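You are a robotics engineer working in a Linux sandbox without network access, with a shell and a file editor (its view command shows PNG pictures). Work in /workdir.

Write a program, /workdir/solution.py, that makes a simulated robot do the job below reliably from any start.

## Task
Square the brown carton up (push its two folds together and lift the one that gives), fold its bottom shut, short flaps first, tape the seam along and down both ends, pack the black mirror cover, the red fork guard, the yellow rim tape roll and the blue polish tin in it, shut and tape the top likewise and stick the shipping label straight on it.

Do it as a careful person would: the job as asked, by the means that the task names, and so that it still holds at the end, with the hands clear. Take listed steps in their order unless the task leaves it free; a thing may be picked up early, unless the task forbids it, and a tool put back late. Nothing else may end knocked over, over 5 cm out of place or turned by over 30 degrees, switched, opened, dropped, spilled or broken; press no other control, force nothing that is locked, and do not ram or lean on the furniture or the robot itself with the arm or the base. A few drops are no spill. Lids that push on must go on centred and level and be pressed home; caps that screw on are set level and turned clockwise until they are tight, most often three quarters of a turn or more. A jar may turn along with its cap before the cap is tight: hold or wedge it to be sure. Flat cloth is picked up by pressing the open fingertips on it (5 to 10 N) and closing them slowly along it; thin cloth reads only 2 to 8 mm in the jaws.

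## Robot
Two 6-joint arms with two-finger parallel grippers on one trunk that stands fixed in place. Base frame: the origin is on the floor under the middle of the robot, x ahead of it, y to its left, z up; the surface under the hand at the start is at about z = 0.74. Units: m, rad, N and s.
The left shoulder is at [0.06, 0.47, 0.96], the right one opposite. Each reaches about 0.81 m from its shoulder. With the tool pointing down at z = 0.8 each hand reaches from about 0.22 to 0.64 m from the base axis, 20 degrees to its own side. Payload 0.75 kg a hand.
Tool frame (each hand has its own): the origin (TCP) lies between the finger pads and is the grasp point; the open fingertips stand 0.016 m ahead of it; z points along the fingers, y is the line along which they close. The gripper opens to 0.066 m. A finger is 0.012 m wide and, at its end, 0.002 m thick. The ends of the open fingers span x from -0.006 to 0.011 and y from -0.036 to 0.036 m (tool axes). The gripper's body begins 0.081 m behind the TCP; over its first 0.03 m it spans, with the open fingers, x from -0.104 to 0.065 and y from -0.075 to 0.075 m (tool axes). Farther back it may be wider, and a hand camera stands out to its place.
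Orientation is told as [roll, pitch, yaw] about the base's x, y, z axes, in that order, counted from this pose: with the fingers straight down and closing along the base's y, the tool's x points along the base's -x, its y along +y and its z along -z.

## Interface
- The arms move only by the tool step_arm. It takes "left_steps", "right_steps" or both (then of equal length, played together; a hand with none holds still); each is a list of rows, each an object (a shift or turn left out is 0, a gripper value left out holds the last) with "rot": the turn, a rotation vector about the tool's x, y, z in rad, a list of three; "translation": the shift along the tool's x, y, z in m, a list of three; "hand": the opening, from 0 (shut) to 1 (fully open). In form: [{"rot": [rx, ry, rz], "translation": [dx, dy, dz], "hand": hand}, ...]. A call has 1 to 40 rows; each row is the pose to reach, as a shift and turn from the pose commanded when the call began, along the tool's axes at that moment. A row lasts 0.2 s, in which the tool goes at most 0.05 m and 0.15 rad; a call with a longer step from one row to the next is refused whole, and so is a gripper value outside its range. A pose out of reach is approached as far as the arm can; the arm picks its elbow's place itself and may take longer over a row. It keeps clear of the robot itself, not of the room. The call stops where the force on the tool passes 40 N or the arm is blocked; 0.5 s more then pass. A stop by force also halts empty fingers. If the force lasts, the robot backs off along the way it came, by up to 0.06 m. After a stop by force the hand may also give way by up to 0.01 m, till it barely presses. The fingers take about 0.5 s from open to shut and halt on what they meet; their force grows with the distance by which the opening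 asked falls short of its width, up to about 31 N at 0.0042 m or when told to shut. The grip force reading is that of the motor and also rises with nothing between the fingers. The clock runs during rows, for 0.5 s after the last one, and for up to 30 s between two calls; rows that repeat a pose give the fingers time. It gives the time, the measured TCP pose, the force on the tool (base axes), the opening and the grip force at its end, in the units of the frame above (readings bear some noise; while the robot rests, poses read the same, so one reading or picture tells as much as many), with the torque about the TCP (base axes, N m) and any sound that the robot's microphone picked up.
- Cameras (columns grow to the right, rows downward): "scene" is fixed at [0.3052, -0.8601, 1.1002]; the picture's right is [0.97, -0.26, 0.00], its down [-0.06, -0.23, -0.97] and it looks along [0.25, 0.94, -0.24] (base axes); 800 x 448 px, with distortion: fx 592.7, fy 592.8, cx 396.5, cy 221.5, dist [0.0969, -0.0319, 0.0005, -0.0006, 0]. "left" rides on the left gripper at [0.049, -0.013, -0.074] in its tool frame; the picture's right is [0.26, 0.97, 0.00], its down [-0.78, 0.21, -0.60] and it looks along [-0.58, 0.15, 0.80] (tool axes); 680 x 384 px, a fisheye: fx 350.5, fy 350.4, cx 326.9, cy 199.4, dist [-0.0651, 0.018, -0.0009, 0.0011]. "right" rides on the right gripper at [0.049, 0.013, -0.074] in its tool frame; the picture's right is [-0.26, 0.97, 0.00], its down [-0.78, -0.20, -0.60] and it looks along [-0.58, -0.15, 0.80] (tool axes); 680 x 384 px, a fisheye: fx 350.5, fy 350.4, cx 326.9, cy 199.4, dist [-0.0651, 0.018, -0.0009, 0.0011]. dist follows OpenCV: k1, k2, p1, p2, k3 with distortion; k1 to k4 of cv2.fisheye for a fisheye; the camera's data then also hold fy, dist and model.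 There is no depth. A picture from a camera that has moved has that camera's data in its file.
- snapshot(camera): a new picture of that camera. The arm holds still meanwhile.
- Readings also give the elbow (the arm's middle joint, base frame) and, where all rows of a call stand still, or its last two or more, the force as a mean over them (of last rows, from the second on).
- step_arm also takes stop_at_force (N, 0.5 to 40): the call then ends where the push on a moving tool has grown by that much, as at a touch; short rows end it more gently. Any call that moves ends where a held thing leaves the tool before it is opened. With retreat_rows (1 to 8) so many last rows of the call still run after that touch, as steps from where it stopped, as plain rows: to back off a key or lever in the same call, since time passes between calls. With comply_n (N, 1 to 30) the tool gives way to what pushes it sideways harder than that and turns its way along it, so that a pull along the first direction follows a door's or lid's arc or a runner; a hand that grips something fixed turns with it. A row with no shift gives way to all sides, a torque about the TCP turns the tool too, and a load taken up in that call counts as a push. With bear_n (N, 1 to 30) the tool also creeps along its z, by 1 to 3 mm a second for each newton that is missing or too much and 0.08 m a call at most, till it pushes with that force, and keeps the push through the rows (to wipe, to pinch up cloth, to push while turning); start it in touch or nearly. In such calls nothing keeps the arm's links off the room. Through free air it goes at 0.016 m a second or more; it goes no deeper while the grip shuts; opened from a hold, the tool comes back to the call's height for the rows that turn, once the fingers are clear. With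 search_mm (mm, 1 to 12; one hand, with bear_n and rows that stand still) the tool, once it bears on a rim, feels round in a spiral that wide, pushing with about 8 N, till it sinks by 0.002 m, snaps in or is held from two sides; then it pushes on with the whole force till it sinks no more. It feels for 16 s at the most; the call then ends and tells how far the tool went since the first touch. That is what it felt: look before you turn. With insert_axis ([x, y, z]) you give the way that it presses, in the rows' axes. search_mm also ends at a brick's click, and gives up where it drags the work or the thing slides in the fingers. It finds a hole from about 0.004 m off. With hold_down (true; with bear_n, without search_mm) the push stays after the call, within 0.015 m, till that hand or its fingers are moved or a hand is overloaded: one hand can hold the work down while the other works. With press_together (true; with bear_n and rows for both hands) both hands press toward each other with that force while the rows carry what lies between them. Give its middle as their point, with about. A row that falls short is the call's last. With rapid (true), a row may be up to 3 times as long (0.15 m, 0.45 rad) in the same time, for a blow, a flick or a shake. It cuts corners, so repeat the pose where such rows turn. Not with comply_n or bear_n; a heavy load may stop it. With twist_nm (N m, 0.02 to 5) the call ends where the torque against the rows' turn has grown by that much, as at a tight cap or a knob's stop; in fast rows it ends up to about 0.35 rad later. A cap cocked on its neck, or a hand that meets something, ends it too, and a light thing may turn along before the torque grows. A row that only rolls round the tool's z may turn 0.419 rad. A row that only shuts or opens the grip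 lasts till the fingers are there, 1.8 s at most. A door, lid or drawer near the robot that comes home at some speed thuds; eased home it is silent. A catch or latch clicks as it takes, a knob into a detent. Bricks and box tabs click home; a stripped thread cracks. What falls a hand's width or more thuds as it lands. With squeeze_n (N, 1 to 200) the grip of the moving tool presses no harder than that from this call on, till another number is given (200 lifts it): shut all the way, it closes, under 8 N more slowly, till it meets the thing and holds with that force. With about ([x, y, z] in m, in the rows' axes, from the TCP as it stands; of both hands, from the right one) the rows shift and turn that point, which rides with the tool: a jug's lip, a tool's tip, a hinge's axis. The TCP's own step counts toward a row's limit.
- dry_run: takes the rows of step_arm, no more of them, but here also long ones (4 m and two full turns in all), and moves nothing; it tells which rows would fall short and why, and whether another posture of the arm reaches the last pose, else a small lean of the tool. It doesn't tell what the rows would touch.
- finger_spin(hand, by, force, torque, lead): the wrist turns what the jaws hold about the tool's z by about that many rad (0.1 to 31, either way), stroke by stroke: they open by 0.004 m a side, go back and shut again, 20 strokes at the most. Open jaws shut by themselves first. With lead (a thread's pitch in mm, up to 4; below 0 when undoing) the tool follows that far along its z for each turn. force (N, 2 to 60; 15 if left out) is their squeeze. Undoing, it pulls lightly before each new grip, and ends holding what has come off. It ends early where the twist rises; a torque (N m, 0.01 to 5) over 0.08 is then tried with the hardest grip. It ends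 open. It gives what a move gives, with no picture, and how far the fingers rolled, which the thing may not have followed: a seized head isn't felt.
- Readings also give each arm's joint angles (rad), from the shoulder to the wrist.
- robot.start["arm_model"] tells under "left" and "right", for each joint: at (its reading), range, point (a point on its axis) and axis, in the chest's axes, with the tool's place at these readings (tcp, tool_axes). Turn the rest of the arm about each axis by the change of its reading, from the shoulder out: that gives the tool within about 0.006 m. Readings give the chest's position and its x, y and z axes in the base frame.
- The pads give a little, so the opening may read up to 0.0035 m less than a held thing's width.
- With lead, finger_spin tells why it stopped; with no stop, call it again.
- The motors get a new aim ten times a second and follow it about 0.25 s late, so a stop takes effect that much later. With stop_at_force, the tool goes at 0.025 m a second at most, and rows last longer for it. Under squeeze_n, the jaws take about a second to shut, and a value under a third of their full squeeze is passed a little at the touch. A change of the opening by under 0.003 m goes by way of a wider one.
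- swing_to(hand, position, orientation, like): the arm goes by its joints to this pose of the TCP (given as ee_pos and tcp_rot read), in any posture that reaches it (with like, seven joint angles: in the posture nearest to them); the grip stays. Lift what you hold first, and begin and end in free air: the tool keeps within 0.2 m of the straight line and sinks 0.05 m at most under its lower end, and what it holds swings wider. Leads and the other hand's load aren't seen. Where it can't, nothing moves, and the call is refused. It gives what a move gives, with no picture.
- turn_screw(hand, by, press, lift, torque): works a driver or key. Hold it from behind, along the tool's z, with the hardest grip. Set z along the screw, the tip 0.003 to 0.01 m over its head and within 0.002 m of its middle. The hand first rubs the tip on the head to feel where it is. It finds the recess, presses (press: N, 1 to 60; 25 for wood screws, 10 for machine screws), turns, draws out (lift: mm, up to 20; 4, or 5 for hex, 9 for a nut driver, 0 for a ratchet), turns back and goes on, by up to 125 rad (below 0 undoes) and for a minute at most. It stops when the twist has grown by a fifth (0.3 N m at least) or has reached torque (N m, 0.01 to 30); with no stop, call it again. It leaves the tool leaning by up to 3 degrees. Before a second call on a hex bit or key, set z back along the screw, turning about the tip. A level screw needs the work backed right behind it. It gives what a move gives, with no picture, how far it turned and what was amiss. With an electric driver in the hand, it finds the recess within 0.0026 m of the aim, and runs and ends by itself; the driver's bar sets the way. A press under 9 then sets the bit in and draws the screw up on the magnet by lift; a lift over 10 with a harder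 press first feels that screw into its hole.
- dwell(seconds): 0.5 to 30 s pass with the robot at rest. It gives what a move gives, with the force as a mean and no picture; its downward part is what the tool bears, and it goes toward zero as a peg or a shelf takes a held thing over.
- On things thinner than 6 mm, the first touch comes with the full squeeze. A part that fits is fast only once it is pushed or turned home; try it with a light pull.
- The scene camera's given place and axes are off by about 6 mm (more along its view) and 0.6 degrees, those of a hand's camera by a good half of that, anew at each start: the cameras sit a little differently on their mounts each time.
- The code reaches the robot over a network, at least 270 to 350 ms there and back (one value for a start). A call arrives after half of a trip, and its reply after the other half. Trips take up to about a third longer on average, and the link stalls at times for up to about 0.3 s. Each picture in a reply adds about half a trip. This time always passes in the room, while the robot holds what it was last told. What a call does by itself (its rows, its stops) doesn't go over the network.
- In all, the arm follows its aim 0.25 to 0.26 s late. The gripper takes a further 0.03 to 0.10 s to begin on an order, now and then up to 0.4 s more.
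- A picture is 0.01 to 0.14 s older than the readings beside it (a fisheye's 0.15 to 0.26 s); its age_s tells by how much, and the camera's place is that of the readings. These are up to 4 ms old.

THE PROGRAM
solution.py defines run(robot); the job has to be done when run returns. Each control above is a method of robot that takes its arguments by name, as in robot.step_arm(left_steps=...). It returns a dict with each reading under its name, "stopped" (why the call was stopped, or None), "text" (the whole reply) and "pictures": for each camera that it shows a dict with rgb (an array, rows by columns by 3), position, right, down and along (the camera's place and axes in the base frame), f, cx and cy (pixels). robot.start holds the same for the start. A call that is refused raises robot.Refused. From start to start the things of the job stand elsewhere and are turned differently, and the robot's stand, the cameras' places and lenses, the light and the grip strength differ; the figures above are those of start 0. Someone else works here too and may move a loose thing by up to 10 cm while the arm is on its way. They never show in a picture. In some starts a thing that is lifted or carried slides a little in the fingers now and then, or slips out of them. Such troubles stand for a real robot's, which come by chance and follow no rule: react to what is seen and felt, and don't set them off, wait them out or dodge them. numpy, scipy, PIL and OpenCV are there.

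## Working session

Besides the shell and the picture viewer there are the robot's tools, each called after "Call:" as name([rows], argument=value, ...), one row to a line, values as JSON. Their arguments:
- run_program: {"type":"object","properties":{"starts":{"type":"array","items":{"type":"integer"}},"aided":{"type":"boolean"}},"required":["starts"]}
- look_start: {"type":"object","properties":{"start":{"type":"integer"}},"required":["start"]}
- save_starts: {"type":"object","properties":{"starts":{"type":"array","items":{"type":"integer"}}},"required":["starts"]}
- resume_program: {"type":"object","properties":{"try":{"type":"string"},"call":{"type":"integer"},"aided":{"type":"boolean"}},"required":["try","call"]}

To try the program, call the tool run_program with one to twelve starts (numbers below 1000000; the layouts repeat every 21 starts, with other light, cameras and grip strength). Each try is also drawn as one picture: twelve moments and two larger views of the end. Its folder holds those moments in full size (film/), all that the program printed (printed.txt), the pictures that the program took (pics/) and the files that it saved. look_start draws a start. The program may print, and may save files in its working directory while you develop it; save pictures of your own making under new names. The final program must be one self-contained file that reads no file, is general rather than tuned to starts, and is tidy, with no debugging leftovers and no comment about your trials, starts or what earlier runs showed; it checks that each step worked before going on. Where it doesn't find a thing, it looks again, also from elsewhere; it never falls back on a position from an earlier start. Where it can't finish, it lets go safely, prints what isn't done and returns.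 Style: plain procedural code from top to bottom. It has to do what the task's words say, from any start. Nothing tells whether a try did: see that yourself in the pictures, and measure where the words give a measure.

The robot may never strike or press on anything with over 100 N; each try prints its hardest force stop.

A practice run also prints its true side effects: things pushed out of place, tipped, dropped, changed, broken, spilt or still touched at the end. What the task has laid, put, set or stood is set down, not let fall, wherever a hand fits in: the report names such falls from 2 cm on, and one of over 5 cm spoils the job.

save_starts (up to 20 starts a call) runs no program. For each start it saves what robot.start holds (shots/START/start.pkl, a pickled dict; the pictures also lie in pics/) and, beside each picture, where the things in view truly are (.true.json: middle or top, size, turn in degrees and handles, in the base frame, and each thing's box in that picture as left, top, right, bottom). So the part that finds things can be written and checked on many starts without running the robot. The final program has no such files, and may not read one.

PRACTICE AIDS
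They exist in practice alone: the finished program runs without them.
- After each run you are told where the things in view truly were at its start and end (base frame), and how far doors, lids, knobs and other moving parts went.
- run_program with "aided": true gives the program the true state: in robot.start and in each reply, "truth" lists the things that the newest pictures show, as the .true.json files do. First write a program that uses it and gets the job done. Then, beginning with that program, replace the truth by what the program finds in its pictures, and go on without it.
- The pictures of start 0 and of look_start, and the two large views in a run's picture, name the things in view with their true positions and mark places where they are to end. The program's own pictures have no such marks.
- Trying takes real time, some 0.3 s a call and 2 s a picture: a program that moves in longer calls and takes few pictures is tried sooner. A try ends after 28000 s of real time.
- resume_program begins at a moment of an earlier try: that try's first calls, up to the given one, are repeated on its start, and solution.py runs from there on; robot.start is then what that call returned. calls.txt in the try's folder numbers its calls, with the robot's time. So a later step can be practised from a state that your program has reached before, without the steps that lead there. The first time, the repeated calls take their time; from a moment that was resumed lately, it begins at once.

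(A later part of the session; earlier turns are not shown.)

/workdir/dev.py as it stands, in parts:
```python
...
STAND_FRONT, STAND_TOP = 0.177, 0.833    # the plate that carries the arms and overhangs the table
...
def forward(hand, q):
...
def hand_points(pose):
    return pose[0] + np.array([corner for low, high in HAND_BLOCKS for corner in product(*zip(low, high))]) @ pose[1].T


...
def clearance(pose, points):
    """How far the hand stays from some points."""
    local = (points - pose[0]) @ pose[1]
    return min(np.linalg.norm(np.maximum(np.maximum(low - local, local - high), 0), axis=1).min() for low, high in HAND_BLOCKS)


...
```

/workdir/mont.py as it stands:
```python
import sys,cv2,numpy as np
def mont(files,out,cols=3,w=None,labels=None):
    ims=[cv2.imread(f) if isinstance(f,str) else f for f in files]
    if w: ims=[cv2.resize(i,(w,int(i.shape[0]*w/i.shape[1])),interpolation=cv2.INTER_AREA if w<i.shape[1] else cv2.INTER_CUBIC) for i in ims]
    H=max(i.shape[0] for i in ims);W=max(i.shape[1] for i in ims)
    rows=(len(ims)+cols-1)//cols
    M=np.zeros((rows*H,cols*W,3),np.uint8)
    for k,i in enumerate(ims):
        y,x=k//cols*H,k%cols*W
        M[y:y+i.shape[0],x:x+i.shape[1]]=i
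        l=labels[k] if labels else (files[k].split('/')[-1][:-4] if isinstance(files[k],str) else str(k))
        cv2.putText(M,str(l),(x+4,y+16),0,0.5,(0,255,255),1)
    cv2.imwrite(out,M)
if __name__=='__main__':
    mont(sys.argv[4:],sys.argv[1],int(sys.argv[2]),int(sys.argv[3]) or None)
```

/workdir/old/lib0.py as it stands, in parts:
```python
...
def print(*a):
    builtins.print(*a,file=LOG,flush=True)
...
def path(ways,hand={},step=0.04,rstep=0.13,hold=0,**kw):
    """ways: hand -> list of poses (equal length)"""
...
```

```bash
cd /workdir; cat src/d_steps.py; cat src/z_dev.py; cat mk exp_whole.py sm fl
```

```text
# ---------------------------------------------------------------- squaring the carton

def press_pose(s, place, lift, push=0.0):
    """A shut hand on the left or right half of the flat carton, leaning toward its shoulder where that is far."""
    point = vec(place[0], place[1], TABLE + 2 * CARD + lift) + s * 0.11 * level(place[2])
    return *placed(CAMERA_EDGE, inward(level(place[2] + 90 - 25 * s), np.interp(point[0], [0.36, 0.52], [88, 70])), point), -push * Z


def slide_flat(place, goal):
    """Slide the flat carton under the fingertips to where both hands have room at its folds. Gives its place, or None."""
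    for _ in range(3):
        if place is None or place[3] > 10 or (np.abs(place[:3] - goal) < (0.02, 0.02, 7)).all():
            break
        travel_both(press_pose, (place, 0.1), (place, 0), (goal, 0))
        both(press_pose, (place, 0.06), grip=dict.fromkeys(SIDE, 0))
        if both(press_pose, (place, 0.01), (place, 0, 6), pace=0.012):
            both(press_pose, *[(place[:3] + t * (goal - place[:3]), 0, 6) for t in (0.25, 0.5, 0.75, 1)], pace=0.008, rest=2)
        go({hand: [shifted(aim(hand), z * Z) for z in (0.01, 0.08)] for hand in SIDE}, pace=0.015)
        place = find_lying(goal)
    return place


def grip_line(place):
    """The place of the lying carton, moved to where the hands take it: a little nearer than the middle of its folds."""
    return place - INSET * np.r_[level(place[2] - 90)[:2], 0, 0]


def fold_pose(s, place, angle, push, lift=0.0, gap=0.0, trim=0.0):
    """A hand against the lying carton's left or right fold, when its walls are raised by `angle`; `trim` raises the right hand alone."""
    u = level(place[2])
    foot = vec(place[0], place[1], TABLE) + u * (0.15 * np.cos(np.radians(angle)) + 0.01 * np.sin(np.radians(angle)) - 0.174)
    left = foot + 0.21 * u + Z * np.interp(angle, [15, 30], [0.004, 0.007])
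    right = foot + 0.15 * leaning(-u, Z, angle) + (0.0015 + trim) * Z
    force = s * push * unit(right - left)
    if s > 0:
        force = force - Z * np.interp(angle, [2, 10, 30], [2, 1, 0]) * (lift == 0)
        return *placed(BACK_EDGE, inward(u, np.interp(angle, [20, 70], [67, 48])), left + lift * Z + gap * u / 10), force
    return *placed(BACK_EDGE, inward(-u, np.interp(angle, [20, 40], [73, 76])), right + lift * Z - gap * u), force


def give():
    """By how much the two hands have come nearer to each other than they were sent, as when they push on nothing."""
    return np.linalg.norm(aim("left")[0] - aim("right")[0]) - np.linalg.norm(where("left")[0] - where("right")[0])


def diagonal(angle):
    """How far apart the two folds are when the walls are raised by `angle`."""
    return 2 * np.linalg.norm(LONG * X + SHORT * level(angle))


def corner_pose(s, middle, line, angle, tipped, slope, push, gap=0.0):
    """A hand at one of the two folds, the carton held between them along `line` and tipped about that."""
    out = s * level(line)
    R = inward(out, slope, turn(level(line), tipped) @ -Z)
    return *placed(BACK_EDGE, R, middle + out * (diagonal(angle) / 2 - 0.003 + gap)), -out * push


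def slant(angle):
    """By how much the line through the two folds is turned from the long walls."""
    return heading(LONG * X + SHORT * level(angle))


def reach_folds(place):
    """Hold both hands just above the folds of the lying carton. Gives its place as they see it, or None."""
    for _ in range(4):
        if place is None:
            break
        line, angle = grip_line(place), place[3]
        if np.linalg.norm(aim("left")[0] - fold_pose(1, line, angle, 0, 0.04)[0]) > 0.04:
            travel_both(fold_pose, (line, angle, 0, 0.12, 0.015), (line, angle, 0), (line, max(angle, 30), 0))
        both(fold_pose, (line, angle, 0, 0.04, 0.015), grip=dict.fromkeys(SIDE, 0.75), rest=1)
        checked = fit_lying([see(hand) for hand in SIDE], place)
        if checked is not None and (np.abs(checked - place)[:2] < (0.009, 0.006)).all():
            return place
        place = find_lying(place)
    return None


def push_folds(place, lower):
    """Push the folds together and raise the right one, its fingers `lower` than usual.

    Gives 0 where the carton is open between the hands, 1 where the fingers rode over the fold and -1 where it stayed flat."""
    line, angle, trim = grip_line(place), place[3], -lower
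    went = both(fold_pose, (line, angle, 0, 0.02, 0.015), (line, angle, 0, 0, 0.015, trim + 0.001), pace=0.008)
    for stage in ((0, 0, 0.007), (2, 0, 0), (6, 0, 0)):
        went = went and both(fold_pose, (line, angle, *stage, trim), pace=0.008)
        trim -= 0.8 * np.clip(where("right")[0][2] - fold_pose(-1, line, angle, *stage, -lower)[0][2], -0.001, 0.004)
    hardest = min(16, *[firmest(hand, fold_pose(s, line, angle, 1)) for hand, s in SIDE.items()])
    raising = [(line, a, min(hardest, 4 / np.sin(np.radians(a))), 0, 0, trim) for a in (4, 8, 12, 15, 20, 30) if a > angle]
    went = went and both(fold_pose, *raising, (line, max(angle, 30), min(hardest - 2, 8)), pace=0.012, rest=1)
    missed = 1 if went and give() > 0.013 else 0 if went and give() > -0.009 else -1
    if missed < 0 and went:
        both(fold_pose, (line, 15, 6), (line, angle, 4), pace=0.012)
    if missed:
        go({hand: [shifted(aim(hand), 0.02 * s * level(place[2]) + 0.04 * Z)] for hand, s in SIDE.items()}, pace=0.012)
    return missed


def stand_up(place, stand):
    """Lift the carton between its two folds, tip it, stand it on its top flaps and let it spring back. Tells whether the hands got through."""
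    angle = max(place[3], 50)
    lifted = vec(*grip_line(place)[:2], TABLE + 0.08)
    high, low = (vec(stand[0], stand[1], TABLE + z + INSET) for z in (0.207, 0.128))
    tipping = [(high, stand[2], angle + a / 3, a, 35 - a / 6, 6 - a / 90) for a in range(0, 91, 15)]
    went = (both(corner_pose, (lifted, place[2], angle - 10, 0, 55, 7), pace=0.012)
            and both(corner_pose, *tipping, (low + 0.03 * Z, stand[2], angle + 40, 90, 20, 5), pace=0.015)
            and both(corner_pose, (low, stand[2], angle + 52, 90, 20, 4), pace=0.008, rest=8)
            and both(corner_pose, (low, stand[2], 55, 90, 20, 0), pace=0.008))
    go({hand: [shifted(aim(hand), s * 0.04 * level(stand[2]) + 0.03 * Z)] for hand, s in SIDE.items()}, pace=0.015)
    return went


def fork_pose(s, box, angle, push, gap=0.0):
    """A half open hand astride one of the standing carton's two folds, these pushed together till they are opened by `angle`."""
    line = box.angle + 180 + slant(90 + box.skew)
    out = s * level(line - slant(angle) + angle / 2)
    inside = 0.0165 / np.tan(np.radians(angle / 2)) - CARD / np.sin(np.radians(angle / 2))
    fold = box.at - 0.05 * Z + s * level(line) * (diagonal(angle) / 2 + gap)
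    return *placed(BACK_EDGE, inward(out, 30), fold - inside * out), -s * level(line) * push


def overbend(box, bend):
    """Push the standing carton's folds together past square, so that it springs back to square."""
    now = 90 + box.skew
    stages = [(box, angle, 4) for angle in np.linspace(now + 5, bend, 5)]
    travel_both(fork_pose, (box, now, 0, 0.07), *stages)
    both(fork_pose, (box, now, 0, 0.035), grip=dict.fromkeys(SIDE, 0.5))
    if both(fork_pose, (box, now, 0), *stages, pace=0.008):
        state.robot.dwell(seconds=15)
    both(fork_pose, (box, 110, 1), (box, 85, 0), (box, 85, 0, 0.02), pace=0.008)
    both(fork_pose, (box, 85, 0, 0.07))
    return refind(carton_at(*box.at[:2], box.angle + slant(now) - slant(95), UPTURNED, box.flaps, 5))


def square_up(place, flat, stand):
    """Square the carton up and stand it on its top flaps. Gives it as it stands."""
    place, box, lower = np.r_[place, 2], None, 0.0005
    for _ in range(6):
        place = reach_folds(slide_flat(place, flat))
        if place is None:
            break
        missed = push_folds(place, lower)
        if not missed and stand_up(place, stand):
            box = find_standing(carton_at(stand[0], stand[1], stand[2] - slant(72) + 180, UPTURNED, [0] * 4, -18))
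        if box:
            break
        state.box, lower = None, np.clip(lower + 0.0013 * missed, -0.002, 0.0035)
        place = find_lying(place)
    if not box:
        raise Trouble("the carton could not be opened and stood up")
    for bend in (129, 133, 133):
        box = overbend(box, bend)
        if -4 < box.skew < 16:
            return box
    raise Trouble("the carton does not stay square")


# ---------------------------------------------------------------- flaps

def pinch_pose(s, box, angle, lift=0.0):
    """A hand astride the left or right long flap, which leans out by `angle`."""
    out = s * box.n
    up = leaning(Z, out, angle)
    return box.at + out * SHORT + s * 0.04 * box.d + CARD / 2 * leaning(out, -Z, angle) + (0.0545 + lift) * up, tool_axes(-up, box.d)


def on_way_to(box, site, share):
    at = box.at[:2] + share * (site[:2] - box.at[:2])
    return carton_at(*at, box.angle + share * wrap(site[2] - box.angle), box.at[2], box.flaps)


def turn_to(box, site):
    """Turn the empty carton to the site's heading, by its standing left flap."""
    for _ in range(3):
        if abs(wrap(site[2] - box.angle)) < 12:
            return box
        way = [pinch_pose(1, on_way_to(box, site, share), 0, 0.002) for share in np.linspace(0, 1, 5)]
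        park("right")
        travel("left", pinch_pose(1, box, 0, 0.06), *way)
        move("left", pinch_pose(1, box, 0), grip=1, pace=0.02)
        set_grip("left", 0)
        move("left", *way, shifted(way[-1], -0.002 * Z), pace=0.012)
        set_grip("left", 1)
        move("left", shifted(way[-1], 0.06 * Z))
        box = refind(on_way_to(box, site, 1))
    raise Trouble("the carton could not be turned")


def splay(box, site):
    """Pinch both long flaps, bring the carton to the site and bend them out of the way."""
    for _ in range(3):
        def held(s, lift):
            return pinch_pose(s, box, np.clip(-box.flaps[2 + (s < 0)], -12, 45), lift)

        there = on_way_to(box, site, 1)
        for hand, s in SIDE.items():
            travel(hand, held(s, 0.06), held(s, 0), pinch_pose(s, there, 70))
        both(held, (0.05,), grip=dict.fromkeys(SIDE, 1), rest=1)
        both(held, (0,), pace=0.02)
        go({hand: [aim(hand)] for hand in SIDE}, dict.fromkeys(SIDE, 0), rest=3)
        both(pinch_pose, *[(there, angle) for angle in range(10, 71, 15) if angle > -box.flaps[2:].max()], (there, 70), pace=0.012, rest=15)
        both(pinch_pose, (there, 55), (there, 40), pace=0.012)
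        both(pinch_pose, (there, 40), grip=dict.fromkeys(SIDE, 0.6), rest=2)
        both(pinch_pose, (there, 40, 0.06))
        box = refind(there, [*box.flaps[:2], -38, -38])
        if box.flaps[2:].max() < -25 and np.linalg.norm(box.at[:2] - site[:2]) < 0.015:
            return box
    raise Trouble("the long flaps do not stay open")


def flap_pose(hinge, out, angle, radius, slope, push):
    """A shut hand on the outside of a flap that is folded in by `angle`."""
    face = leaning(out, Z, angle)
    edge = CAMERA_EDGE if angle > slope else BACK_EDGE
    point = hinge + (radius + CAMERA_EDGE[0] - edge[0]) * leaning(Z, -out, angle) + CARD * face
    return *placed(edge, inward(out, slope), point), -push * face


def short_flap_pose(s, box, angle, press, lift=0.0):
    """The left hand on the near short flap, from its end; the right hand on the far one, from the side."""
    out, push = s * box.d, press * np.interp(angle, [0, 25], [1, 3])
    hinge = box.at + out * LONG + 0.02 * box.n + (lift - CARD) * Z
    if s > 0:
        return flap_pose(hinge, out, angle, 0.048, np.interp(angle, [0, 115, 140], [45, 50, 63]), push)
    R = turn(np.cross(Z, out), np.interp(angle, [0, 90, 140], [24, 12, 0])) @ inward(-box.n, np.interp(angle, [0, 75], [50, 65]))
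    point = hinge + np.interp(angle, [45, 90], [0.06, 0.054]) * leaning(Z, -out, angle) + CARD * leaning(out, Z, angle)
    return *placed(CAMERA_EDGE + 0.002 * np.sign(R[:, 1] @ -out) * Y, R, point), -push * leaning(out, Z, angle)


def long_flap_pose(s, box, angle, press, lift=0.0):
    """A shut hand on a long flap. While that leans out, the hand stands steep against its edge, so as not to lift the carton."""
    out = s * box.n
    hinge = box.at + out * SHORT + lift * Z
    if angle >= 0:
        return flap_pose(hinge, out, angle, np.interp(angle, [0, 90], [0.04, 0.046]), np.interp(angle, [0, 25], [67, 45]), 4.5 * press)
    return flap_pose(hinge - FLAP * np.sin(np.radians(angle)) * out + angle / 3000 * Z, out, 0, 0.04, 67, press * np.interp(angle, [-40, 0], [1, 4]))


def fold_short_flaps(box):
    """Press the short flaps well past level and hold them there, so that they stay down. Tells whether they went."""
    stages = [(box, angle, 1) for angle in (*range(0, 90, 15), *np.linspace(90, 143, 5))]
    go({hand: [aim(hand)] for hand in SIDE}, dict.fromkeys(SIDE, 0), rest=2)
    travel_both(short_flap_pose, (box, -17, 0, 0.05), *stages)
    went = both(short_flap_pose, (box, -15, 0), *stages, pace=0.01, rest=1) and max(map(lag, SIDE)) < 0.012
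    if went:
        state.robot.dwell(seconds=30)
    both(short_flap_pose, *[(box, angle, 0) for angle in range(130, 59, -14)], (box, 60, 0, 0.06), pace=0.012)
    return went


def fold_long_flaps(box):
    """Press the long flaps flat over the short ones and hold them there. Tells whether they went."""
    stages = [(box, angle, 1) for angle in (-40, -20, *range(0, 91, 15))]
    go({hand: [aim(hand)] for hand in SIDE}, dict.fromkeys(SIDE, 0), rest=2)
    travel_both(long_flap_pose, (box, -70, 0, 0.06), *stages)
    both(long_flap_pose, (box, -70, 0))
    went = both(long_flap_pose, *stages[:5], pace=0.01, rest=1) and max(map(lag, SIDE)) < 0.015
    went = went and both(long_flap_pose, *stages[5:], pace=0.008, rest=1) and max(where(hand)[0][2] - aim(hand)[0][2] for hand in SIDE) < 0.008
    if went:
        state.robot.dwell(seconds=30)
        both(long_flap_pose, *[(box, angle, 0) for angle in (75, 60, 45)], pace=0.01)
    both(long_flap_pose, (box, 25, 0), (box, 20, 0, 0.06), pace=0.015)
    return went


def fold_flaps(box, site):
    """Fold the short flaps and then the long ones, which stay up a little till they are taped."""
    for _ in range(3):
        if fold_short_flaps(box):
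            box = refind(box, [88, 88, *box.flaps[2:]])
            if fold_long_flaps(box):
                box = refind(box, [88, 88, 52, 52])
                if box.flaps[2:].min() > 35:
                    return box
        box = splay(refind(box), site)
    raise Trouble("the flaps do not fold")


# ---------------------------------------------------------------- turning the carton over

def hug_pose(s, middle, n, turned, push, gap=0.0):
    """A hand against the middle of a long wall. The left one turns the carton, the right one is the pivot."""
    turned *= s > 0
    slope = 40 - 0.4 * turned
    R = inward(s * n, slope, turn(n, -turned) @ -Z) @ ROLLED
    edge = TIP + (CAMERA_EDGE - TIP) * np.clip(slope / 10, -1, 1)
    return *placed(edge, R, middle + s * n * (SHORT + CARD + gap)), -s * n * push + 0.4 * Z * (middle[2] > 0.9)


def turn_over(box, site):
    """Turn the carton from its top flaps onto its taped bottom."""
    held, n = box.at - 0.0625 * Z, level(site[2] - 90)
    high, low = vec(site[0] + 0.012, site[1] + 0.025, 0.94), vec(site[0], site[1], UPRIGHT - 0.037)
    stages = [(held + 0.09 * Z, box.n, 0, 0, 0.07), (held, box.n, 0, 0, 0.02), (held, box.n, 0, 6)]
    stages += [(high, n, turned, 6) for turned in range(0, 181, 15)] + [(low + 0.02 * Z, n, 180, 6), (low, n, 180, 6)]
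    travel_both(hug_pose, *stages)
    both(hug_pose, stages[1], grip={"left": 1, "right": 0})
    both(hug_pose, stages[2], pace=0.008)
    both(hug_pose, stages[3], pace=0.015)
    both(hug_pose, *stages[4:-2])
    both(hug_pose, *stages[-2:], pace=0.01, rest=1)
    both(hug_pose, (low, n, 180, 0, 0.02), (low + 0.14 * Z, n, 180, 0, 0.06), pace=0.015)
    return refind(carton_at(*site, UPRIGHT, [0] * 4))


# ================= DEV ONLY
import builtins, pickle, time
np.set_printoptions(precision=3, suppress=True, linewidth=170)
LOG = open('log.txt', 'w') if __name__ != 'dev' else None
def log(*a):
    builtins.print(*a, file=LOG, flush=True)
DEV = SimpleNamespace(n=0, verbose=True, pics=[], servo=[])
class Spy:
    def __init__(self, robot): self.r = robot; self.start = robot.start; self.Refused = robot.Refused
    def __getattr__(self, name):
        def call(**kw):
            try: r = getattr(self.r, name)(**kw)
            except self.Refused as e:
                log('   !! #%d refused'%(BASE+DEV.n), name, str(e)[:300], np.round(kw.get('like',0),2)); raise
            DEV.n += 1; DEV.last = r
            keep={k:v for k,v in vars(state).items() if k not in ('robot','reply') and not k.startswith('view')}
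            pickle.dump(keep,open('state_%d.pkl'%(BASE+DEV.n),'wb'))
            extra = [l for l in r['text'].split('\n') if not l.startswith(('t:', 'left_', 'right_', 'chest', 'left joints', 'right joints', 'taken', 'stops so far'))]
            if getattr(DEV,'quiet',0): extra=[l for l in extra if not l.startswith('heard')]
            if extra and name != 'snapshot': log('   !! #%d' % (BASE+DEV.n), extra)
            return r
        return call
def truth(r=None):
    return {t['name'].replace('brown carton ', ''): t for t in (r or DEV.last).get('truth', [])}
def show(tag='', what=('wall', 'flap', 'carton', 'gun'), hands='lr'):
    out = []
    for n, t in sorted(truth().items()):
        if not any(w in n for w in what) or "leaflet" in n: continue
        if 'now' in t: out.append('%s %d' % (''.join(w[0] for w in n.split()).upper(), t['now']))
        else: out.append('%s %s y%d t%s' % (n.split()[-1], t.get('centre', t.get('top')), t['yaw'], t.get('tilt')))
    hs = []
    for h in SIDE:
        if h[0] in hands: hs.append('%s e%s F%s w%.0f' % (h[0].upper(), ((where(h)[0] - aim(h)[0]) * 1000).round(0).astype(int), np.round(state.reply[h + '_ft_force']).astype(int), width(h) * 1000))
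    log('#%d %s' % (BASE+DEV.n, tag), ' '.join(hs), '|', ', '.join(out))
def snap(c='scene'):
    return state.robot.snapshot(camera=c)
def set_cal(cal):
    for h in SIDE:
        a = state.arm[h]; a.offset, a.mount = np.radians(cal[h][:6]), np.array(cal[h][6:]) / 1000; a.target = a.target + a.offset
def get_cal():
    return {h: np.r_[np.degrees(state.arm[h].offset), state.arm[h].mount * 1000].round(2).tolist() for h in SIDE}

_play=play
def play(c,g,o):
    r=_play(c,g,o)
    if r:
        for h in c:
            a=state.arm[h]; DEV.servo.append((h,read_joints(h),inverse(h,a.command,a.target),a.way.copy(),np.r_[state.reply[h+'_ft_force'],state.reply[h+'_moment']]))
        pickle.dump(DEV.servo,open('servo.pkl','wb'))
    return r
_look=look
def look(hand):
    v=_look(hand); DEV.pics.append(dict(n=DEV.n,hand=hand,pose=v.pose,joints=v.joints,lens={k:x for k,x in v.lens.items()},truth=DEV.last.get('truth',[]),white=state.white[hand],hands={h:where(h) for h in SIDE},widths={h:width(h) for h in SIDE}))
    pickle.dump(DEV.pics[-1],open('view%03d.pkl'%DEV.n,'wb'))
    return v
def load_view(f):
    d=pickle.load(open(f,'rb')); v=SimpleNamespace(**d)
    v.rgb = cv2.GaussianBlur(v.lens["rgb"].astype(np.float32), (0, 0), 0.8)
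    logs = np.log(cv2.GaussianBlur(v.rgb, (0, 0), 0.9) + 4)
    v.tone = (np.dstack([logs[..., 0] - logs[..., 1], logs[..., 2] - logs[..., 1], logs[..., 1]])-v.white).astype(np.float32)
    v.T={t['name'].replace('brown carton ', ''): t for t in v.truth}
    return v
def cs(d): return np.cos(np.radians(d)),np.sin(np.radians(d))
def theta():
    T=truth()
    for n in ('right wall','left wall'):
        if n in T: return T[n]['now']
    return 180-T['back wall']['now'] if 'back wall' in T else -1
def tips(opening):
    return np.array([[x,s*(0.033*opening+t),0.016] for x in(-0.001,0.0094) for s in(1,-1) for t in (0,0.002)])
def onfloor(point,R,p,opening):
    """point above p, lowest fingertip corner at p's height"""
    pose=placed(point,R,p); low=(tips(opening)@R.T)[:,2].min()+pose[0][2]
    return pose[0]+Z*(p[2]-low),R

SAVED=None; BASE=0
def resume(robot):
    begin(Spy(robot)); DEV.last=robot.start
    if SAVED: vars(state).update(pickle.loads(SAVED))
    else: set_cal(CAL[3][0])
def compliance(hand,q=None):
    q=state.arm[hand].target if q is None else q
    p=forward(hand,q)[0]; J=np.array([forward(hand,q+1e-5*e)[0]-p for e in np.eye(6)]).T/1e-5
    return J@np.diag(1/STIFFNESS)@J.T
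#!/bin/bash
# ./mk [run call]
cd /workdir; cat src/[a-y]*.py src/z_dev.py > dev.py; cat dev.py trace.py exp.py > solution.py
if [ -n "$1" ]; then python3 - $1 $2 >> solution.py <<'PY'
import sys,glob
f=glob.glob('runs/%s/state_%s.pkl'%tuple(sys.argv[1:3]))
print('BASE=%s'%sys.argv[2])
if f: print('SAVED=%r'%open(f[0],'rb').read())
else: print('no saved state',file=sys.stderr)
PY
fi
python3 -m py_compile solution.py
def run(robot):
    DEV.last=robot.start; DEV.watch=('corner_pose',)
    whole(Spy(robot))
#!/bin/bash
# summary of the runs with this prefix
for d in $(ls -d /workdir/runs/$1*); do echo "== $d $(grep -c . $d/calls.txt) calls"; grep -v "rip\|snap'" $d/log.txt | grep "!!\|False\|= None |" | sed 's/np.float64//g' | cut -c1-${2:-170} | head -${3:-14}; tail -3 $d/printed.txt; done
#!/bin/bash
# ./fl RUN FROM TO [WIDTH]: filtered log lines between call numbers
python3 - "$@" <<'P'
import sys,re,glob
d=sorted(glob.glob('/workdir/runs/%s'%sys.argv[1]))[-1]; a,b=int(sys.argv[2]),int(sys.argv[3]); w=int(sys.argv[4]) if len(sys.argv)>4 else 170; n=0
for l in open(d+'/log.txt'):
    m=re.search(r'#(\d+)',l); n=int(m[1]) if m else n
    if a<=n<=b and not re.search(r"fit_shape|'heard: (rip(, )?)+'\]",l): print(re.sub(r'np.float64| +(?= )','',l.rstrip())[:w])
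P
```

```bash
cd /workdir; cat trace.py; ./fl 078_start121 340 480 200
```

```text
# ================= DEV tracing
def _fmt(x):
    if isinstance(x,SimpleNamespace):
        if hasattr(x,'flaps'): return 'box(%s a%.1f sk%.1f fl%s)'%(x.at[:2].round(4),x.angle,x.skew,x.flaps.round().astype(int))
        if hasattr(x,'handle'): return 'gun(%s a%.1f)'%(x.at[:2].round(4),x.angle)
        if hasattr(x,'length'): return 'patch(%s h%.1f %.0fx%.0f)'%(x.at[:2].round(4),heading(x.along),x.length*1000,x.width*1000)
        return 'ns'
    if isinstance(x,tuple): return '('+', '.join(map(_fmt,x))+')'
    if isinstance(x,np.ndarray): return str(x.round(4)).replace('\n','')
    if isinstance(x,float): return '%.3f'%x
    return str(x)[:80]
def _tr(words):
    out=[]
    for n,t in sorted(truth().items()):
        if not any(w in n for w in words) or 'leaflet' in n: continue
        if 'now' in t: out.append('%s %d'%(''.join(w[0] for w in n.split()).upper(),t['now']))
        else: out.append('%s %s y%.1f t%s'%(n.split()[-1],np.array(t.get('centre',t.get('top'))),t['yaw'],t.get('tilt')))
    return ', '.join(out)
DEV.depth=0
def trace(name,words=None,enter=False,snapshot=False):
    f=globals()[name]
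    def g(*a,**k):
        if enter: log('  '*DEV.depth+'> #%d t%.0f %s'%(BASE+DEV.n,DEV.last.get('t',0),name), *[x for x in a if isinstance(x,str)])
        DEV.depth+=1
        try: r=f(*a,**k)
        finally: DEV.depth-=1
        if snapshot and getattr(DEV,'snaps',0): snap()
        log('  '*DEV.depth+'< #%d %s = %s'%(BASE+DEV.n,name,_fmt(r)), '| '+_tr(words) if words else '')
        return r
    globals()[name]=g
BOX=('wall','flap','carton')
for _n in ('square_up','turn_to','splay','fold_flaps','tape_seam','turn_over','pack','stick_label','lay_tape','take_gun','pack_one','let_go'): trace(_n,enter=True)
for _n in ('calibrate','find_standing','find_lying','fit_lying'): trace(_n,BOX)
for _n in ('choose_places','slide_flat','stand_up','push_folds','overbend','fold_short_flaps','fold_long_flaps','is_taped','shows_tape','still_there','take_label','lies_inside','return_gun','tip_over','fit_shape','agreement','give','fit_arms'): trace(_n)
trace('seek',('gun','cover','guard','roll','tin','label')); 
_sight_gun=sight_gun
def sight_gun(frame):
    r=_sight_gun(frame); t=truth().get('tape gun') or next((t for n,t in truth().items() if 'gun' in n),None)
    if r: log('      held',(r[0]*1000).round(1),'rot',np.degrees(rotvec(r[1]@settled_grip()[1].T)).round(1), t and {k:t[k] for k in t if k in ('centre','yaw','tilt','axes')})
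    return r
_go=go
def go(ways,*a,**k):
    r=_go(ways,*a,**k)
    if not r or max(map(lag,ways))>0.008: log('  '*DEV.depth+'  ~ #%d'%(BASE+DEV.n),r,' '.join('%s e%s F%s'%(h[0].upper(),((where(h)[0]-aim(h)[0])*1000).round().astype(int),np.round(state.reply[h+'_ft_force']).astype(int)) for h in ways))
    return r
def roller_true():
    T=truth(); t=T.get('red tape gun'); b=T.get('brown carton')
    if b: DEV.carton=b
    b=getattr(DEV,'carton',None)
    if not t or not b or t['centre'][2]<0.8: return ''
    p,R=where('right'); c=np.array(t['centre']); v=unit(c-np.array(t['handles'][0]))
    b0=R[:,1]*np.sign(R[:,1]@v); hub=unit(np.cross(v,b0)); a=turn(hub,-10.5)@v
    Rg=np.column_stack([a,np.cross(hub,a),hub]); at=R.T@a; r=c+Rg@GUN_ROLLER
    d=level(158+wrap(b['yaw']-158,180)); n=np.cross(d,Z); w=np.array(b['centre']); m=w-n*0.0768*np.sign((w-state.box.at)@n); m[2]=state.box.at[2]+CARD/2
    return 'roller d%.0f n%.0f z%.0f el%.1f tilt%.1f box%s/%.0f'%(((r-m)@d+0.1085)*1e3,(r-m)@n*1e3,(r-m)[2]*1e3,np.degrees(np.arctan2(at[0],at[2])),np.degrees(np.arcsin(hub[2])),m[:2].round(3),heading(d))
_move=move
def move(hand,*a,**k):
    r=_move(hand,*a,**k)
    if hand=='right' and state.box and holds("right") and width('right')<0.03 and roller_true(): log('      #%d'%(BASE+DEV.n),roller_true())
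    return r
_both=both
def both(pose,*a,**k):
    r=_both(pose,*a,**k)
    if pose.__name__ in getattr(DEV,'watch',()): show('   '+pose.__name__+str([x for x in a[-1] if np.isscalar(x)]),('right wall','left wall','back wall','flap','carton'))
    return r
_choose=choose_places
def choose_places(place):
    state.site=_choose(place); return state.site
whole=run
 < #342 seek = gun([ 0.415 -0.288] a17.6) | cover [ 0.31 -0.021 0.762] y-114.0 t0, tin [ 0.36 -0.058 0.779] y-45.0 t4, guard [ 0.425 -0.054 0.76 ] y-111.0 t0, gun [ 0.406 -0.293 0.769] y17.0 t0, label
 < #345 still_there = True
 #348 roller d-157 n-199 z-41 el41.6 tilt51.1 box[ 0.36 -0.032]/158
 #350 roller d-167 n-265 z6 el42.1 tilt50.3 box[ 0.36 -0.032]/158
 < #350 take_gun = None
 > #350 t873 lay_tape
 #354 roller d-37 n14 z44 el42.0 tilt-0.7 box[ 0.36 -0.032]/158
 < #355 agreement = 0.921
 held [-45.2 -17.5 -11.8] rot [ 0. -0.6 0. ] {'centre': [0.532, -0.087, 1.035], 'yaw': -10.0, 'tilt': 91}
 #356 roller d-41 n-1 z30 el42.1 tilt0.5 box[ 0.36 -0.032]/158
 < #357 agreement = 0.920
 held [-45. -17.5 -12.1] rot [ 0. -1.1 0. ] {'centre': [0.531, -0.1, 1.02], 'yaw': -21.0, 'tilt': 90}
 #358 roller d-40 n-2 z30 el41.8 tilt0.6 box[ 0.36 -0.032]/158
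 #359 roller d-34 n-3 z-41 el41.7 tilt0.1 box[ 0.36 -0.032]/158
 #360 roller d11 n-2 z15 el41.9 tilt0.8 box[ 0.36 -0.032]/158
 #361 roller d72 n-7 z13 el43.0 tilt1.5 box[ 0.36 -0.032]/158
 !! #363 ['left hand out of reach, approached as far as the arm can: row 7 (row 7: joint 6 at its end (1 is at the shoulder); short by 0.009 m and 0.087 rad)']
 ~ #363 False L e[0 0 0] F[ 2 -5 -2]
 !! #364 ['left hand out of reach, approached as far as the arm can: row 1 (row 1: joint 6 at its end (1 is at the shoulder); short by 0.014 m and 0.087 rad)']
 ~ #364 False L e[0 0 0] F[ 3 -3 -2]
 #365 roller d201 n-5 z14 el43.9 tilt0.3 box[ 0.36 -0.032]/158
 #366 roller d233 n-2 z-11 el43.3 tilt0.1 box[ 0.36 -0.032]/158
 ~ #367 True R e[21 -6 2] F[-1 1 -2]
 #367 roller d226 n-9 z-33 el43.9 tilt1.7 box[ 0.394 -0.046]/158
 ~ #368 True R e[19 -4 -3] F[ 0 7 -6]
 #368 roller d227 n-4 z-38 el43.1 tilt0.7 box[ 0.4 -0.048]/159
 #369 roller d287 n-8 z45 el43.8 tilt2.4 box[ 0.4 -0.048]/159
 !! #370 ['left hand out of reach, approached as far as the arm can: row 1 (row 1: joint 6 at its end (1 is at the shoulder); short by 0.014 m and 0.122 rad)']
 ~ #370 False L e[0 0 0] F[ 2 -2 0]
 !! #371 ['heard: snap']
 #371 roller d294 n-203 z87 el43.0 tilt1.1 box[ 0.4 -0.048]/159
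 < #371 lay_tape = None
 #372 roller d-134 n-170 z1 el56.5 tilt77.1 box[ 0.4 -0.048]/159
 !! #374 ['stopped in row 14 (right hand): the force on the tool passed its limit at 48 N (the readings are from after the stop); the commanded pose is now the measured one']
 ~ #374 False R e[0 0 0] F[0 1 2]
 #374 roller d-126 n-172 z-3 el86.5 tilt73.9 box[ 0.4 -0.048]/159
 < #376 return_gun = None
 < #381 agreement = 0.928
 < #381 find_standing = box([ 0.405 -0.044] a160.4 sk1.3 fl[80 90 86 85]) | BBF 90, BTF 90, BW 91, carton [0.428 0.024 0.792] y-21.0 t90, FBF 90, FTF 90, LBF 89, LTF 90, LW 88
 < #384 shows_tape = False
 < #384 is_taped = False
 > #384 t0 take_gun
 < #387 seek = gun([ 0.422 -0.279] a30.9) | cover [ 0.348 -0.036 0.762] y-114.0 t0, tin [ 0.398 -0.073 0.779] y-45.0 t4, guard [ 0.464 -0.07 0.76 ] y-111.0 t0, gun [ 0.415 -0.295 0.789] y26.0 t41, lab
 < #390 still_there = True
 !! #391 ['stopped in row 6 (right hand): the force on the tool passed its limit at 56 N (the readings are from after the stop); the commanded pose is now the measured one']
 ~ #391 False R e[0 0 0] F[-2 0 4]
 !! #393 ['stopped in row 4 (right hand): the force on the tool passed its limit at 51 N (the readings are from after the stop); the commanded pose is now the measured one']
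 ~ #393 False R e[0 0 0] F[-1 0 4]
 !! #394 ['right hand out of reach, approached as far as the arm can: row 2 (row 2: joint 6 at its end (1 is at the shoulder); short by 0.012 m and 0.052 rad)', 'stopped in row 3 (right hand): the hel
 ~ #394 False R e[0 0 0] F[0 0 1]
 !! #396 ['right hand out of reach, approached as far as the arm can: row 3 (row 3: joint 6 at its end (1 is at the shoulder); short by 0.015 m and 0.07 rad)']
 ~ #396 False R e[0 0 0] F[ 0 0 -4]
 < #396 return_gun = None
 < #400 seek = gun([ 0.425 -0.269] a38.3) | cover [ 0.348 -0.036 0.762] y-114.0 t0, tin [ 0.398 -0.073 0.779] y-45.0 t4, guard [ 0.464 -0.07 0.76 ] y-111.0 t0, gun [ 0.419 -0.284 0.788] y32.0 t40, lab
 < #403 still_there = True
 < #409 take_gun = None
 > #409 t1013 lay_tape
 < #414 agreement = 0.025
 < #414 agreement = 0.024
 < #414 agreement = 0.024
 < #417 lay_tape = None
 < #422 return_gun = None
 < #427 agreement = 0.932
 < #427 find_standing = box([ 0.405 -0.045] a160.4 sk1.4 fl[80 89 83 83]) | BBF 90, BTF 90, BW 91, carton [0.428 0.023 0.792] y-21.0 t90, FTF 90, LBF 89, LTF 90, LW 88, RTF 90
 < #430 shows_tape = False
 < #430 is_taped = False
 > #430 t0 take_gun
 < #433 seek = gun([ 0.405 -0.275] a23.5) | cover [ 0.348 -0.036 0.762] y-114.0 t0, tin [ 0.398 -0.073 0.779] y-45.0 t4, guard [ 0.465 -0.07 0.76 ] y-111.0 t0, gun [ 0.399 -0.289 0.786] y19.0 t36, lab
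 < #436 still_there = True
 < #441 take_gun = None
 > #441 t1084 lay_tape
 < #446 agreement = 0.000
 < #446 agreement = 0.000
 < #446 agreement = 0.000
 ~ #448 True R e[-5 1 13] F[-3 0 -3]
 < #449 lay_tape = None
 < #454 return_gun = None
 < #459 agreement = 0.920
 < #459 find_standing = box([ 0.405 -0.045] a160.4 sk1.5 fl[81 89 84 83]) | BBF 90, BTF 90, BW 91, carton [0.428 0.023 0.792] y-21.0 t90, FTF 90, LBF 89, LTF 90, LW 88, RTF 90
 < #462 shows_tape = False
 < #462 is_taped = False
 > #462 t0 take_gun
 < #465 seek = gun([ 0.407 -0.272] a28.2) | cover [ 0.349 -0.037 0.762] y-114.0 t0, tin [ 0.398 -0.074 0.779] y-45.0 t4, guard [ 0.465 -0.071 0.76 ] y-111.0 t0, gun [ 0.401 -0.287 0.786] y24.0 t36, la
 < #468 still_there = True
 !! #469 ['stopped in row 6 (right hand): the force on the tool passed its limit at 40 N (the readings are from after the stop); the commanded pose is now the measured one']
 ~ #469 False R e[0 0 0] F[0 2 1]
 !! #471 ['stopped in row 4 (right hand): the force on the tool passed its limit at 44 N (the readings are from after the stop); the commanded pose is now the measured one']
 ~ #471 False R e[0 0 0] F[ 1 0 -3]
 ~ #472 True R e[ 7 3 13] F[0 0 2]
 ~ #474 True R e[ 7 3 10] F[ 0 -2 4]
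 ~ #476 True R e[2 1 9] F[-1 0 -4]
 < #476 return_gun = None
```

```bash
cd /workdir; ./fl 078_start113 150 200 220; sed -n '160,170p' runs/078_start113/calls.txt | cut -c1-200
```

```text
 < #154 agreement = 0.853
 < #154 find_standing = box([ 0.373 -0.026] a155.4 sk-1.9 fl[83 88 72 51]) | BBF 53, BTF 0, BW 92, carton [0.403 0.049 0.866] y157.0 t90, FBF 53, LBF 90, LW 87, RBF 88, RTF 0, RW 87
< #154 fold_flaps = box([ 0.373 -0.026] a155.4 sk-1.9 fl[83 88 72 51])
> #154 t0 tape_seam
 > #154 t0 take_gun
 < #157 seek = gun([ 0.439 -0.341] a-6.5) | cover [0.343 0.343 0.755] y-13.0 t0, tin [0.481 0.355 0.754] y43.0 t0, guard [0.377 0.476 0.753] y-70.0 t0, gun [ 0.439 -0.335 0.769] y-5.0 t0, label [ 0.673 -0.221 0.815] y-11
 < #160 still_there = True
 #163 roller d-202 n-275 z-114 el42.1 tilt51.7 box[ 0.373 -0.022]/157
 < #165 take_gun = None
 > #165 t394 lay_tape
 !! #166 ['stopped (right hand): the held thing left the tool; the commanded pose is now the measured one']
 ~ #174 True R e[ -2 6 -17] F[8 5 5]
 ~ #175 True R e[ 3 2 -8] F[4 2 4]
 < #175 lay_tape = None
 < #180 agreement = 0.891
 < #180 find_standing = box([0.372 0.003] a147.8 sk-1.9 fl[90 90 76 89]) | BBF 53, BW 91, carton [0.41 0.073 0.866] y149.0 t90, FBF 53, LBF 90, LW 88, RBF 88, RTF 0, RW 88
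 < #183 shows_tape = False
 < #183 is_taped = False
 > #183 t0 take_gun
160 380.6 s snapshot
161 382.8 s step_arm
162 386.9 s step_arm
163 391.1 s step_arm
164 392.7 s step_arm
165 394.3 s step_arm
166 395.5 s swing_to
167 396.9 s step_arm
168 399.1 s swing_to
169 400.7 s step_arm
170 401.9 s step_arm
```

```bash
cd /workdir; ls runs/078_start121/view3[3-9]*; cat tmp/vw.py; python3 tmp/vw.py 078_start121 342 345 387 390 400 433
```

```text
runs/078_start121/view338.pkl
runs/078_start121/view339.pkl
runs/078_start121/view342.pkl
runs/078_start121/view345.pkl
runs/078_start121/view355.pkl
runs/078_start121/view357.pkl
runs/078_start121/view380.pkl
runs/078_start121/view381.pkl
runs/078_start121/view384.pkl
runs/078_start121/view387.pkl
runs/078_start121/view390.pkl
import sys,glob,pickle,cv2
sys.path.insert(0,'/workdir')
from mont import mont
run=sys.argv[1]; ims=[];ls=[]
for a in sys.argv[2:]:
    r,n=(a.split(':') if ':' in a else (run,a))
    d=pickle.load(open('/workdir/runs/%s/view%03d.pkl'%(r,int(n)),'rb')); ims.append(d['lens']['rgb'][...,::-1].copy()); ls.append(a)
mont(ims,'/workdir/tmp/m.png',3 if len(ims)>4 else 2,600 if len(ims)>4 else None,ls)
```

View /workdir/tmp/m.png

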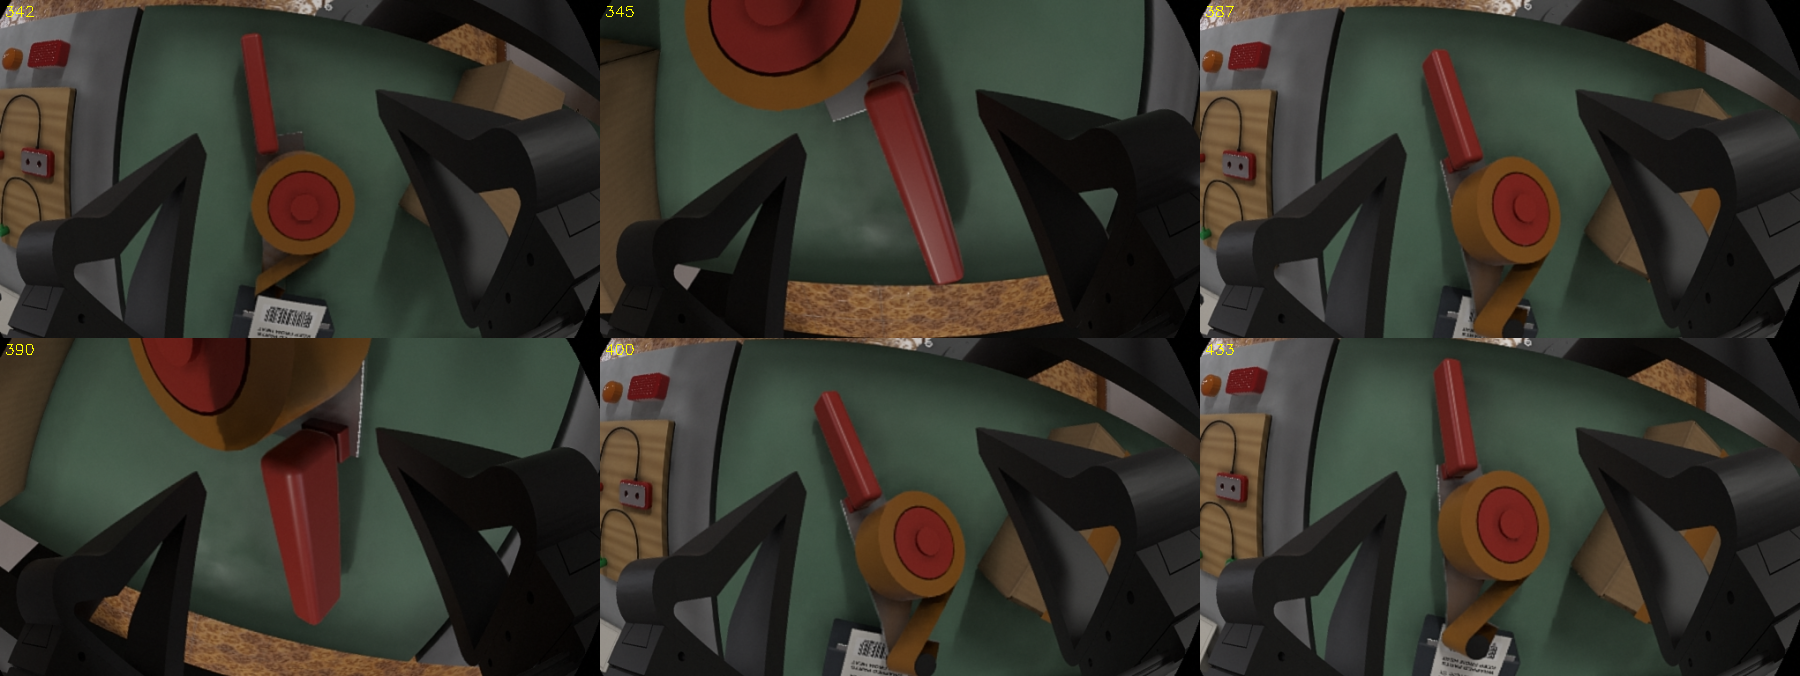

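```bash
cd /workdir; ./fl 078_start122 238 262 330; ./fl 078_start118 238 262 200; grep -h "robot's body" runs/07[178]*/log.txt | cut -c1-260 | head
```

```text
 < #239 agreement = 0.939
 < #239 find_standing = box([ 0.361 -0.02 ] a157.0 sk2.1 fl[ 0 0 -34 -38]) | BTF -37, BW 92, carton [0.386 0.05 0.792] y-23.0 t90, FTF -37, LBF 89, LTF 0, LW 87, RTF 0, RW 87
< #239 splay = box([ 0.361 -0.02 ] a157.0 sk2.1 fl[ 0 0 -34 -38])
> #239 t0 pack
 > #240 t555 pack_one mirror cover
 < #243 seek = patch([0.254 0.348] h123.6 94x55) | cover [0.26 0.344 0.755] y123.0 t0, tin [0.569 0.293 0.754] y-117.0 t0, guard [0.588 0.49 0.753] y174.0 t0, gun [ 0.399 -0.317 0.769] y3.0 t0, label [ 0.537 -0.187 0.815] y-92.0 t0, roll [0.381 0.337 0.75 ] y-26.0 t0
 < #246 still_there = True
 !! #249 ["left hand out of reach, approached as far as the arm can: row 1 (row 1: the arm would meet the robot's body; short by 0.012 m and 0.017 rad)"]
 ~ #249 False L e[0 0 0] F[ 2 0 -2]
 < #256 lies_inside = True
 < #256 pack_one = None
 > #256 t0 pack_one fork guard
 < #259 seek = patch([0.588 0.491] h174.8 132x40) | cover [0.259 0.342 0.755] y123.0 t0, tin [0.569 0.293 0.754] y-117.0 t0, feeder [ 0.563 -0.188 0.777] y-92.0 t0, guard [0.588 0.49 0.753] y174.0 t0, gun [ 0.399 -0.317 0.769] y3.0 t0, label [ 0.537 -0.187 0.815] y-92.0 t0, roll [0.381 0.337 0.75 ] y-26.0 t0
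 < #262 still_there = True
 < #240 seek = patch([0.319 0.328] h138.7 135x40) | cover [0.493 0.637 0.755] y161.0 t0, tin [0.314 0.492 0.754] y-142.0 t0, guard [0.318 0.329 0.753] y-37.0 t0, gun [ 0.351 -0.297 0.769] y11.0 t0, la
 < #243 still_there = True
 < #250 pack_one = None
 > #250 t581 pack_one rim tape roll
 < #255 seek = patch([0.522 0.416] h12.2 59x59) | cover [0.493 0.637 0.755] y161.0 t0, tin [0.314 0.492 0.754] y-142.0 t0, guard [ 0.425 -0.045 0.76 ] y-111.0 t0, gun [ 0.351 -0.297 0.769] y11.0 t0, l
 < #258 still_there = True
   !! #174 ["right hand out of reach, approached as far as the arm can: row 13 (row 13: the arm would meet the robot's body; short by 0.008 m and 0.0 rad)"]
   !! #370 ["right hand out of reach, approached as far as the arm can: row 13 (row 13: the arm would meet the robot's body; short by 0.008 m and 0.0 rad)"]
   !! #176 ["right hand out of reach, approached as far as the arm can: row 13 (row 13: the arm would meet the robot's body; short by 0.007 m and 0.0 rad)"]
   !! #347 ["right hand out of reach, approached as far as the arm can: row 13 (row 13: the arm would meet the robot's body; short by 0.008 m and 0.0 rad)"]
   !! #249 ["left hand out of reach, approached as far as the arm can: row 1 (row 1: the arm would meet the robot's body; short by 0.012 m and 0.017 rad)"]
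```

```bash
cd /workdir; cat > tmp/t20.py <<'E'
import sys,pickle; sys.path.insert(0,'/workdir')
from dev import *
st=np.array([[STAND_FRONT,y,z] for y in np.arange(-0.6,0.6,0.005) for z in (STAND_TOP,STAND_TOP-0.02)])
for n in range(245,251):
    S=pickle.load(open('/workdir/runs/078_start122/state_%d.pkl'%n,'rb')); a=S['arm']['left']; P=forward('left',a.target)
    print(n,P[0],P[1][:,2],P[1][:,0],'q',a.target,'clear',clearance(P,st), hand_points(P)[:,0].min(), 'cmd',a.command[0])
E
python3 tmp/t20.py; ./fl 078_start118 224 238 200; python3 tmp/vw.py 078_start122 243 246 256 078_start118:230 078_start118:237; ls runs/078_start118/view2[23]*
```

```text
245 [0.246 0.361 0.837] [ 0.189 -0.285 -0.94 ] [-0.52   0.782 -0.342] q [ 0.339 -0.271  2.77   0.538  0.413 -1.116] clear 0.019375806943615816 0.1441095802951698 cmd [0.247 0.362 0.837]
246 [0.246 0.361 0.837] [ 0.189 -0.285 -0.94 ] [-0.52   0.782 -0.342] q [ 0.339 -0.271  2.77   0.538  0.413 -1.116] clear 0.019375806943615816 0.1441095802951698 cmd [0.247 0.362 0.837]
247 [0.261 0.338 0.762] [ 0.189 -0.285 -0.94 ] [-0.52   0.782 -0.342] q [ 0.43   0.194  2.735  2.018  0.201 -2.552] clear 0.0 0.15926257870588056 cmd [0.265 0.336 0.763]
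248 [0.261 0.338 0.762] [ 0.189 -0.285 -0.94 ] [-0.52   0.782 -0.342] q [ 0.43   0.194  2.735  2.018  0.201 -2.552] clear 0.0 0.15926257870588056 cmd [0.265 0.336 0.763]
249 [0.246 0.361 0.837] [ 0.189 -0.285 -0.94 ] [-0.52   0.782 -0.342] q [ 0.339 -0.271  2.77   0.538  0.413 -1.116] clear 0.0193758069436158 0.14410958029516982 cmd [0.254 0.359 0.844]
250 [0.262 0.337 0.96 ] [ 0.186 -0.288 -0.939] [-0.51   0.789 -0.343] q [ 0.429 -0.533  2.447  0.231  0.941 -0.676] clear 0.11404622084412151 0.1606019931296814 cmd [0.267 0.334 0.97 ]
 > #224 t528 pack_one mirror cover
 < #227 seek = patch([0.508 0.545] h176.3 91x47) | cover [0.515 0.543 0.755] y175.0 t0, tin [0.314 0.492 0.754] y-142.0 t0, guard [0.318 0.329 0.753] y-37.0 t0, gun [ 0.351 -0.297 0.769] y11.0 t0, lab
 < #230 still_there = True
 < #237 lies_inside = True
 < #237 pack_one = None
 > #237 t0 pack_one fork guard
runs/078_start118/view222.pkl
runs/078_start118/view223.pkl
runs/078_start118/view227.pkl
runs/078_start118/view230.pkl
runs/078_start118/view237.pkl
```

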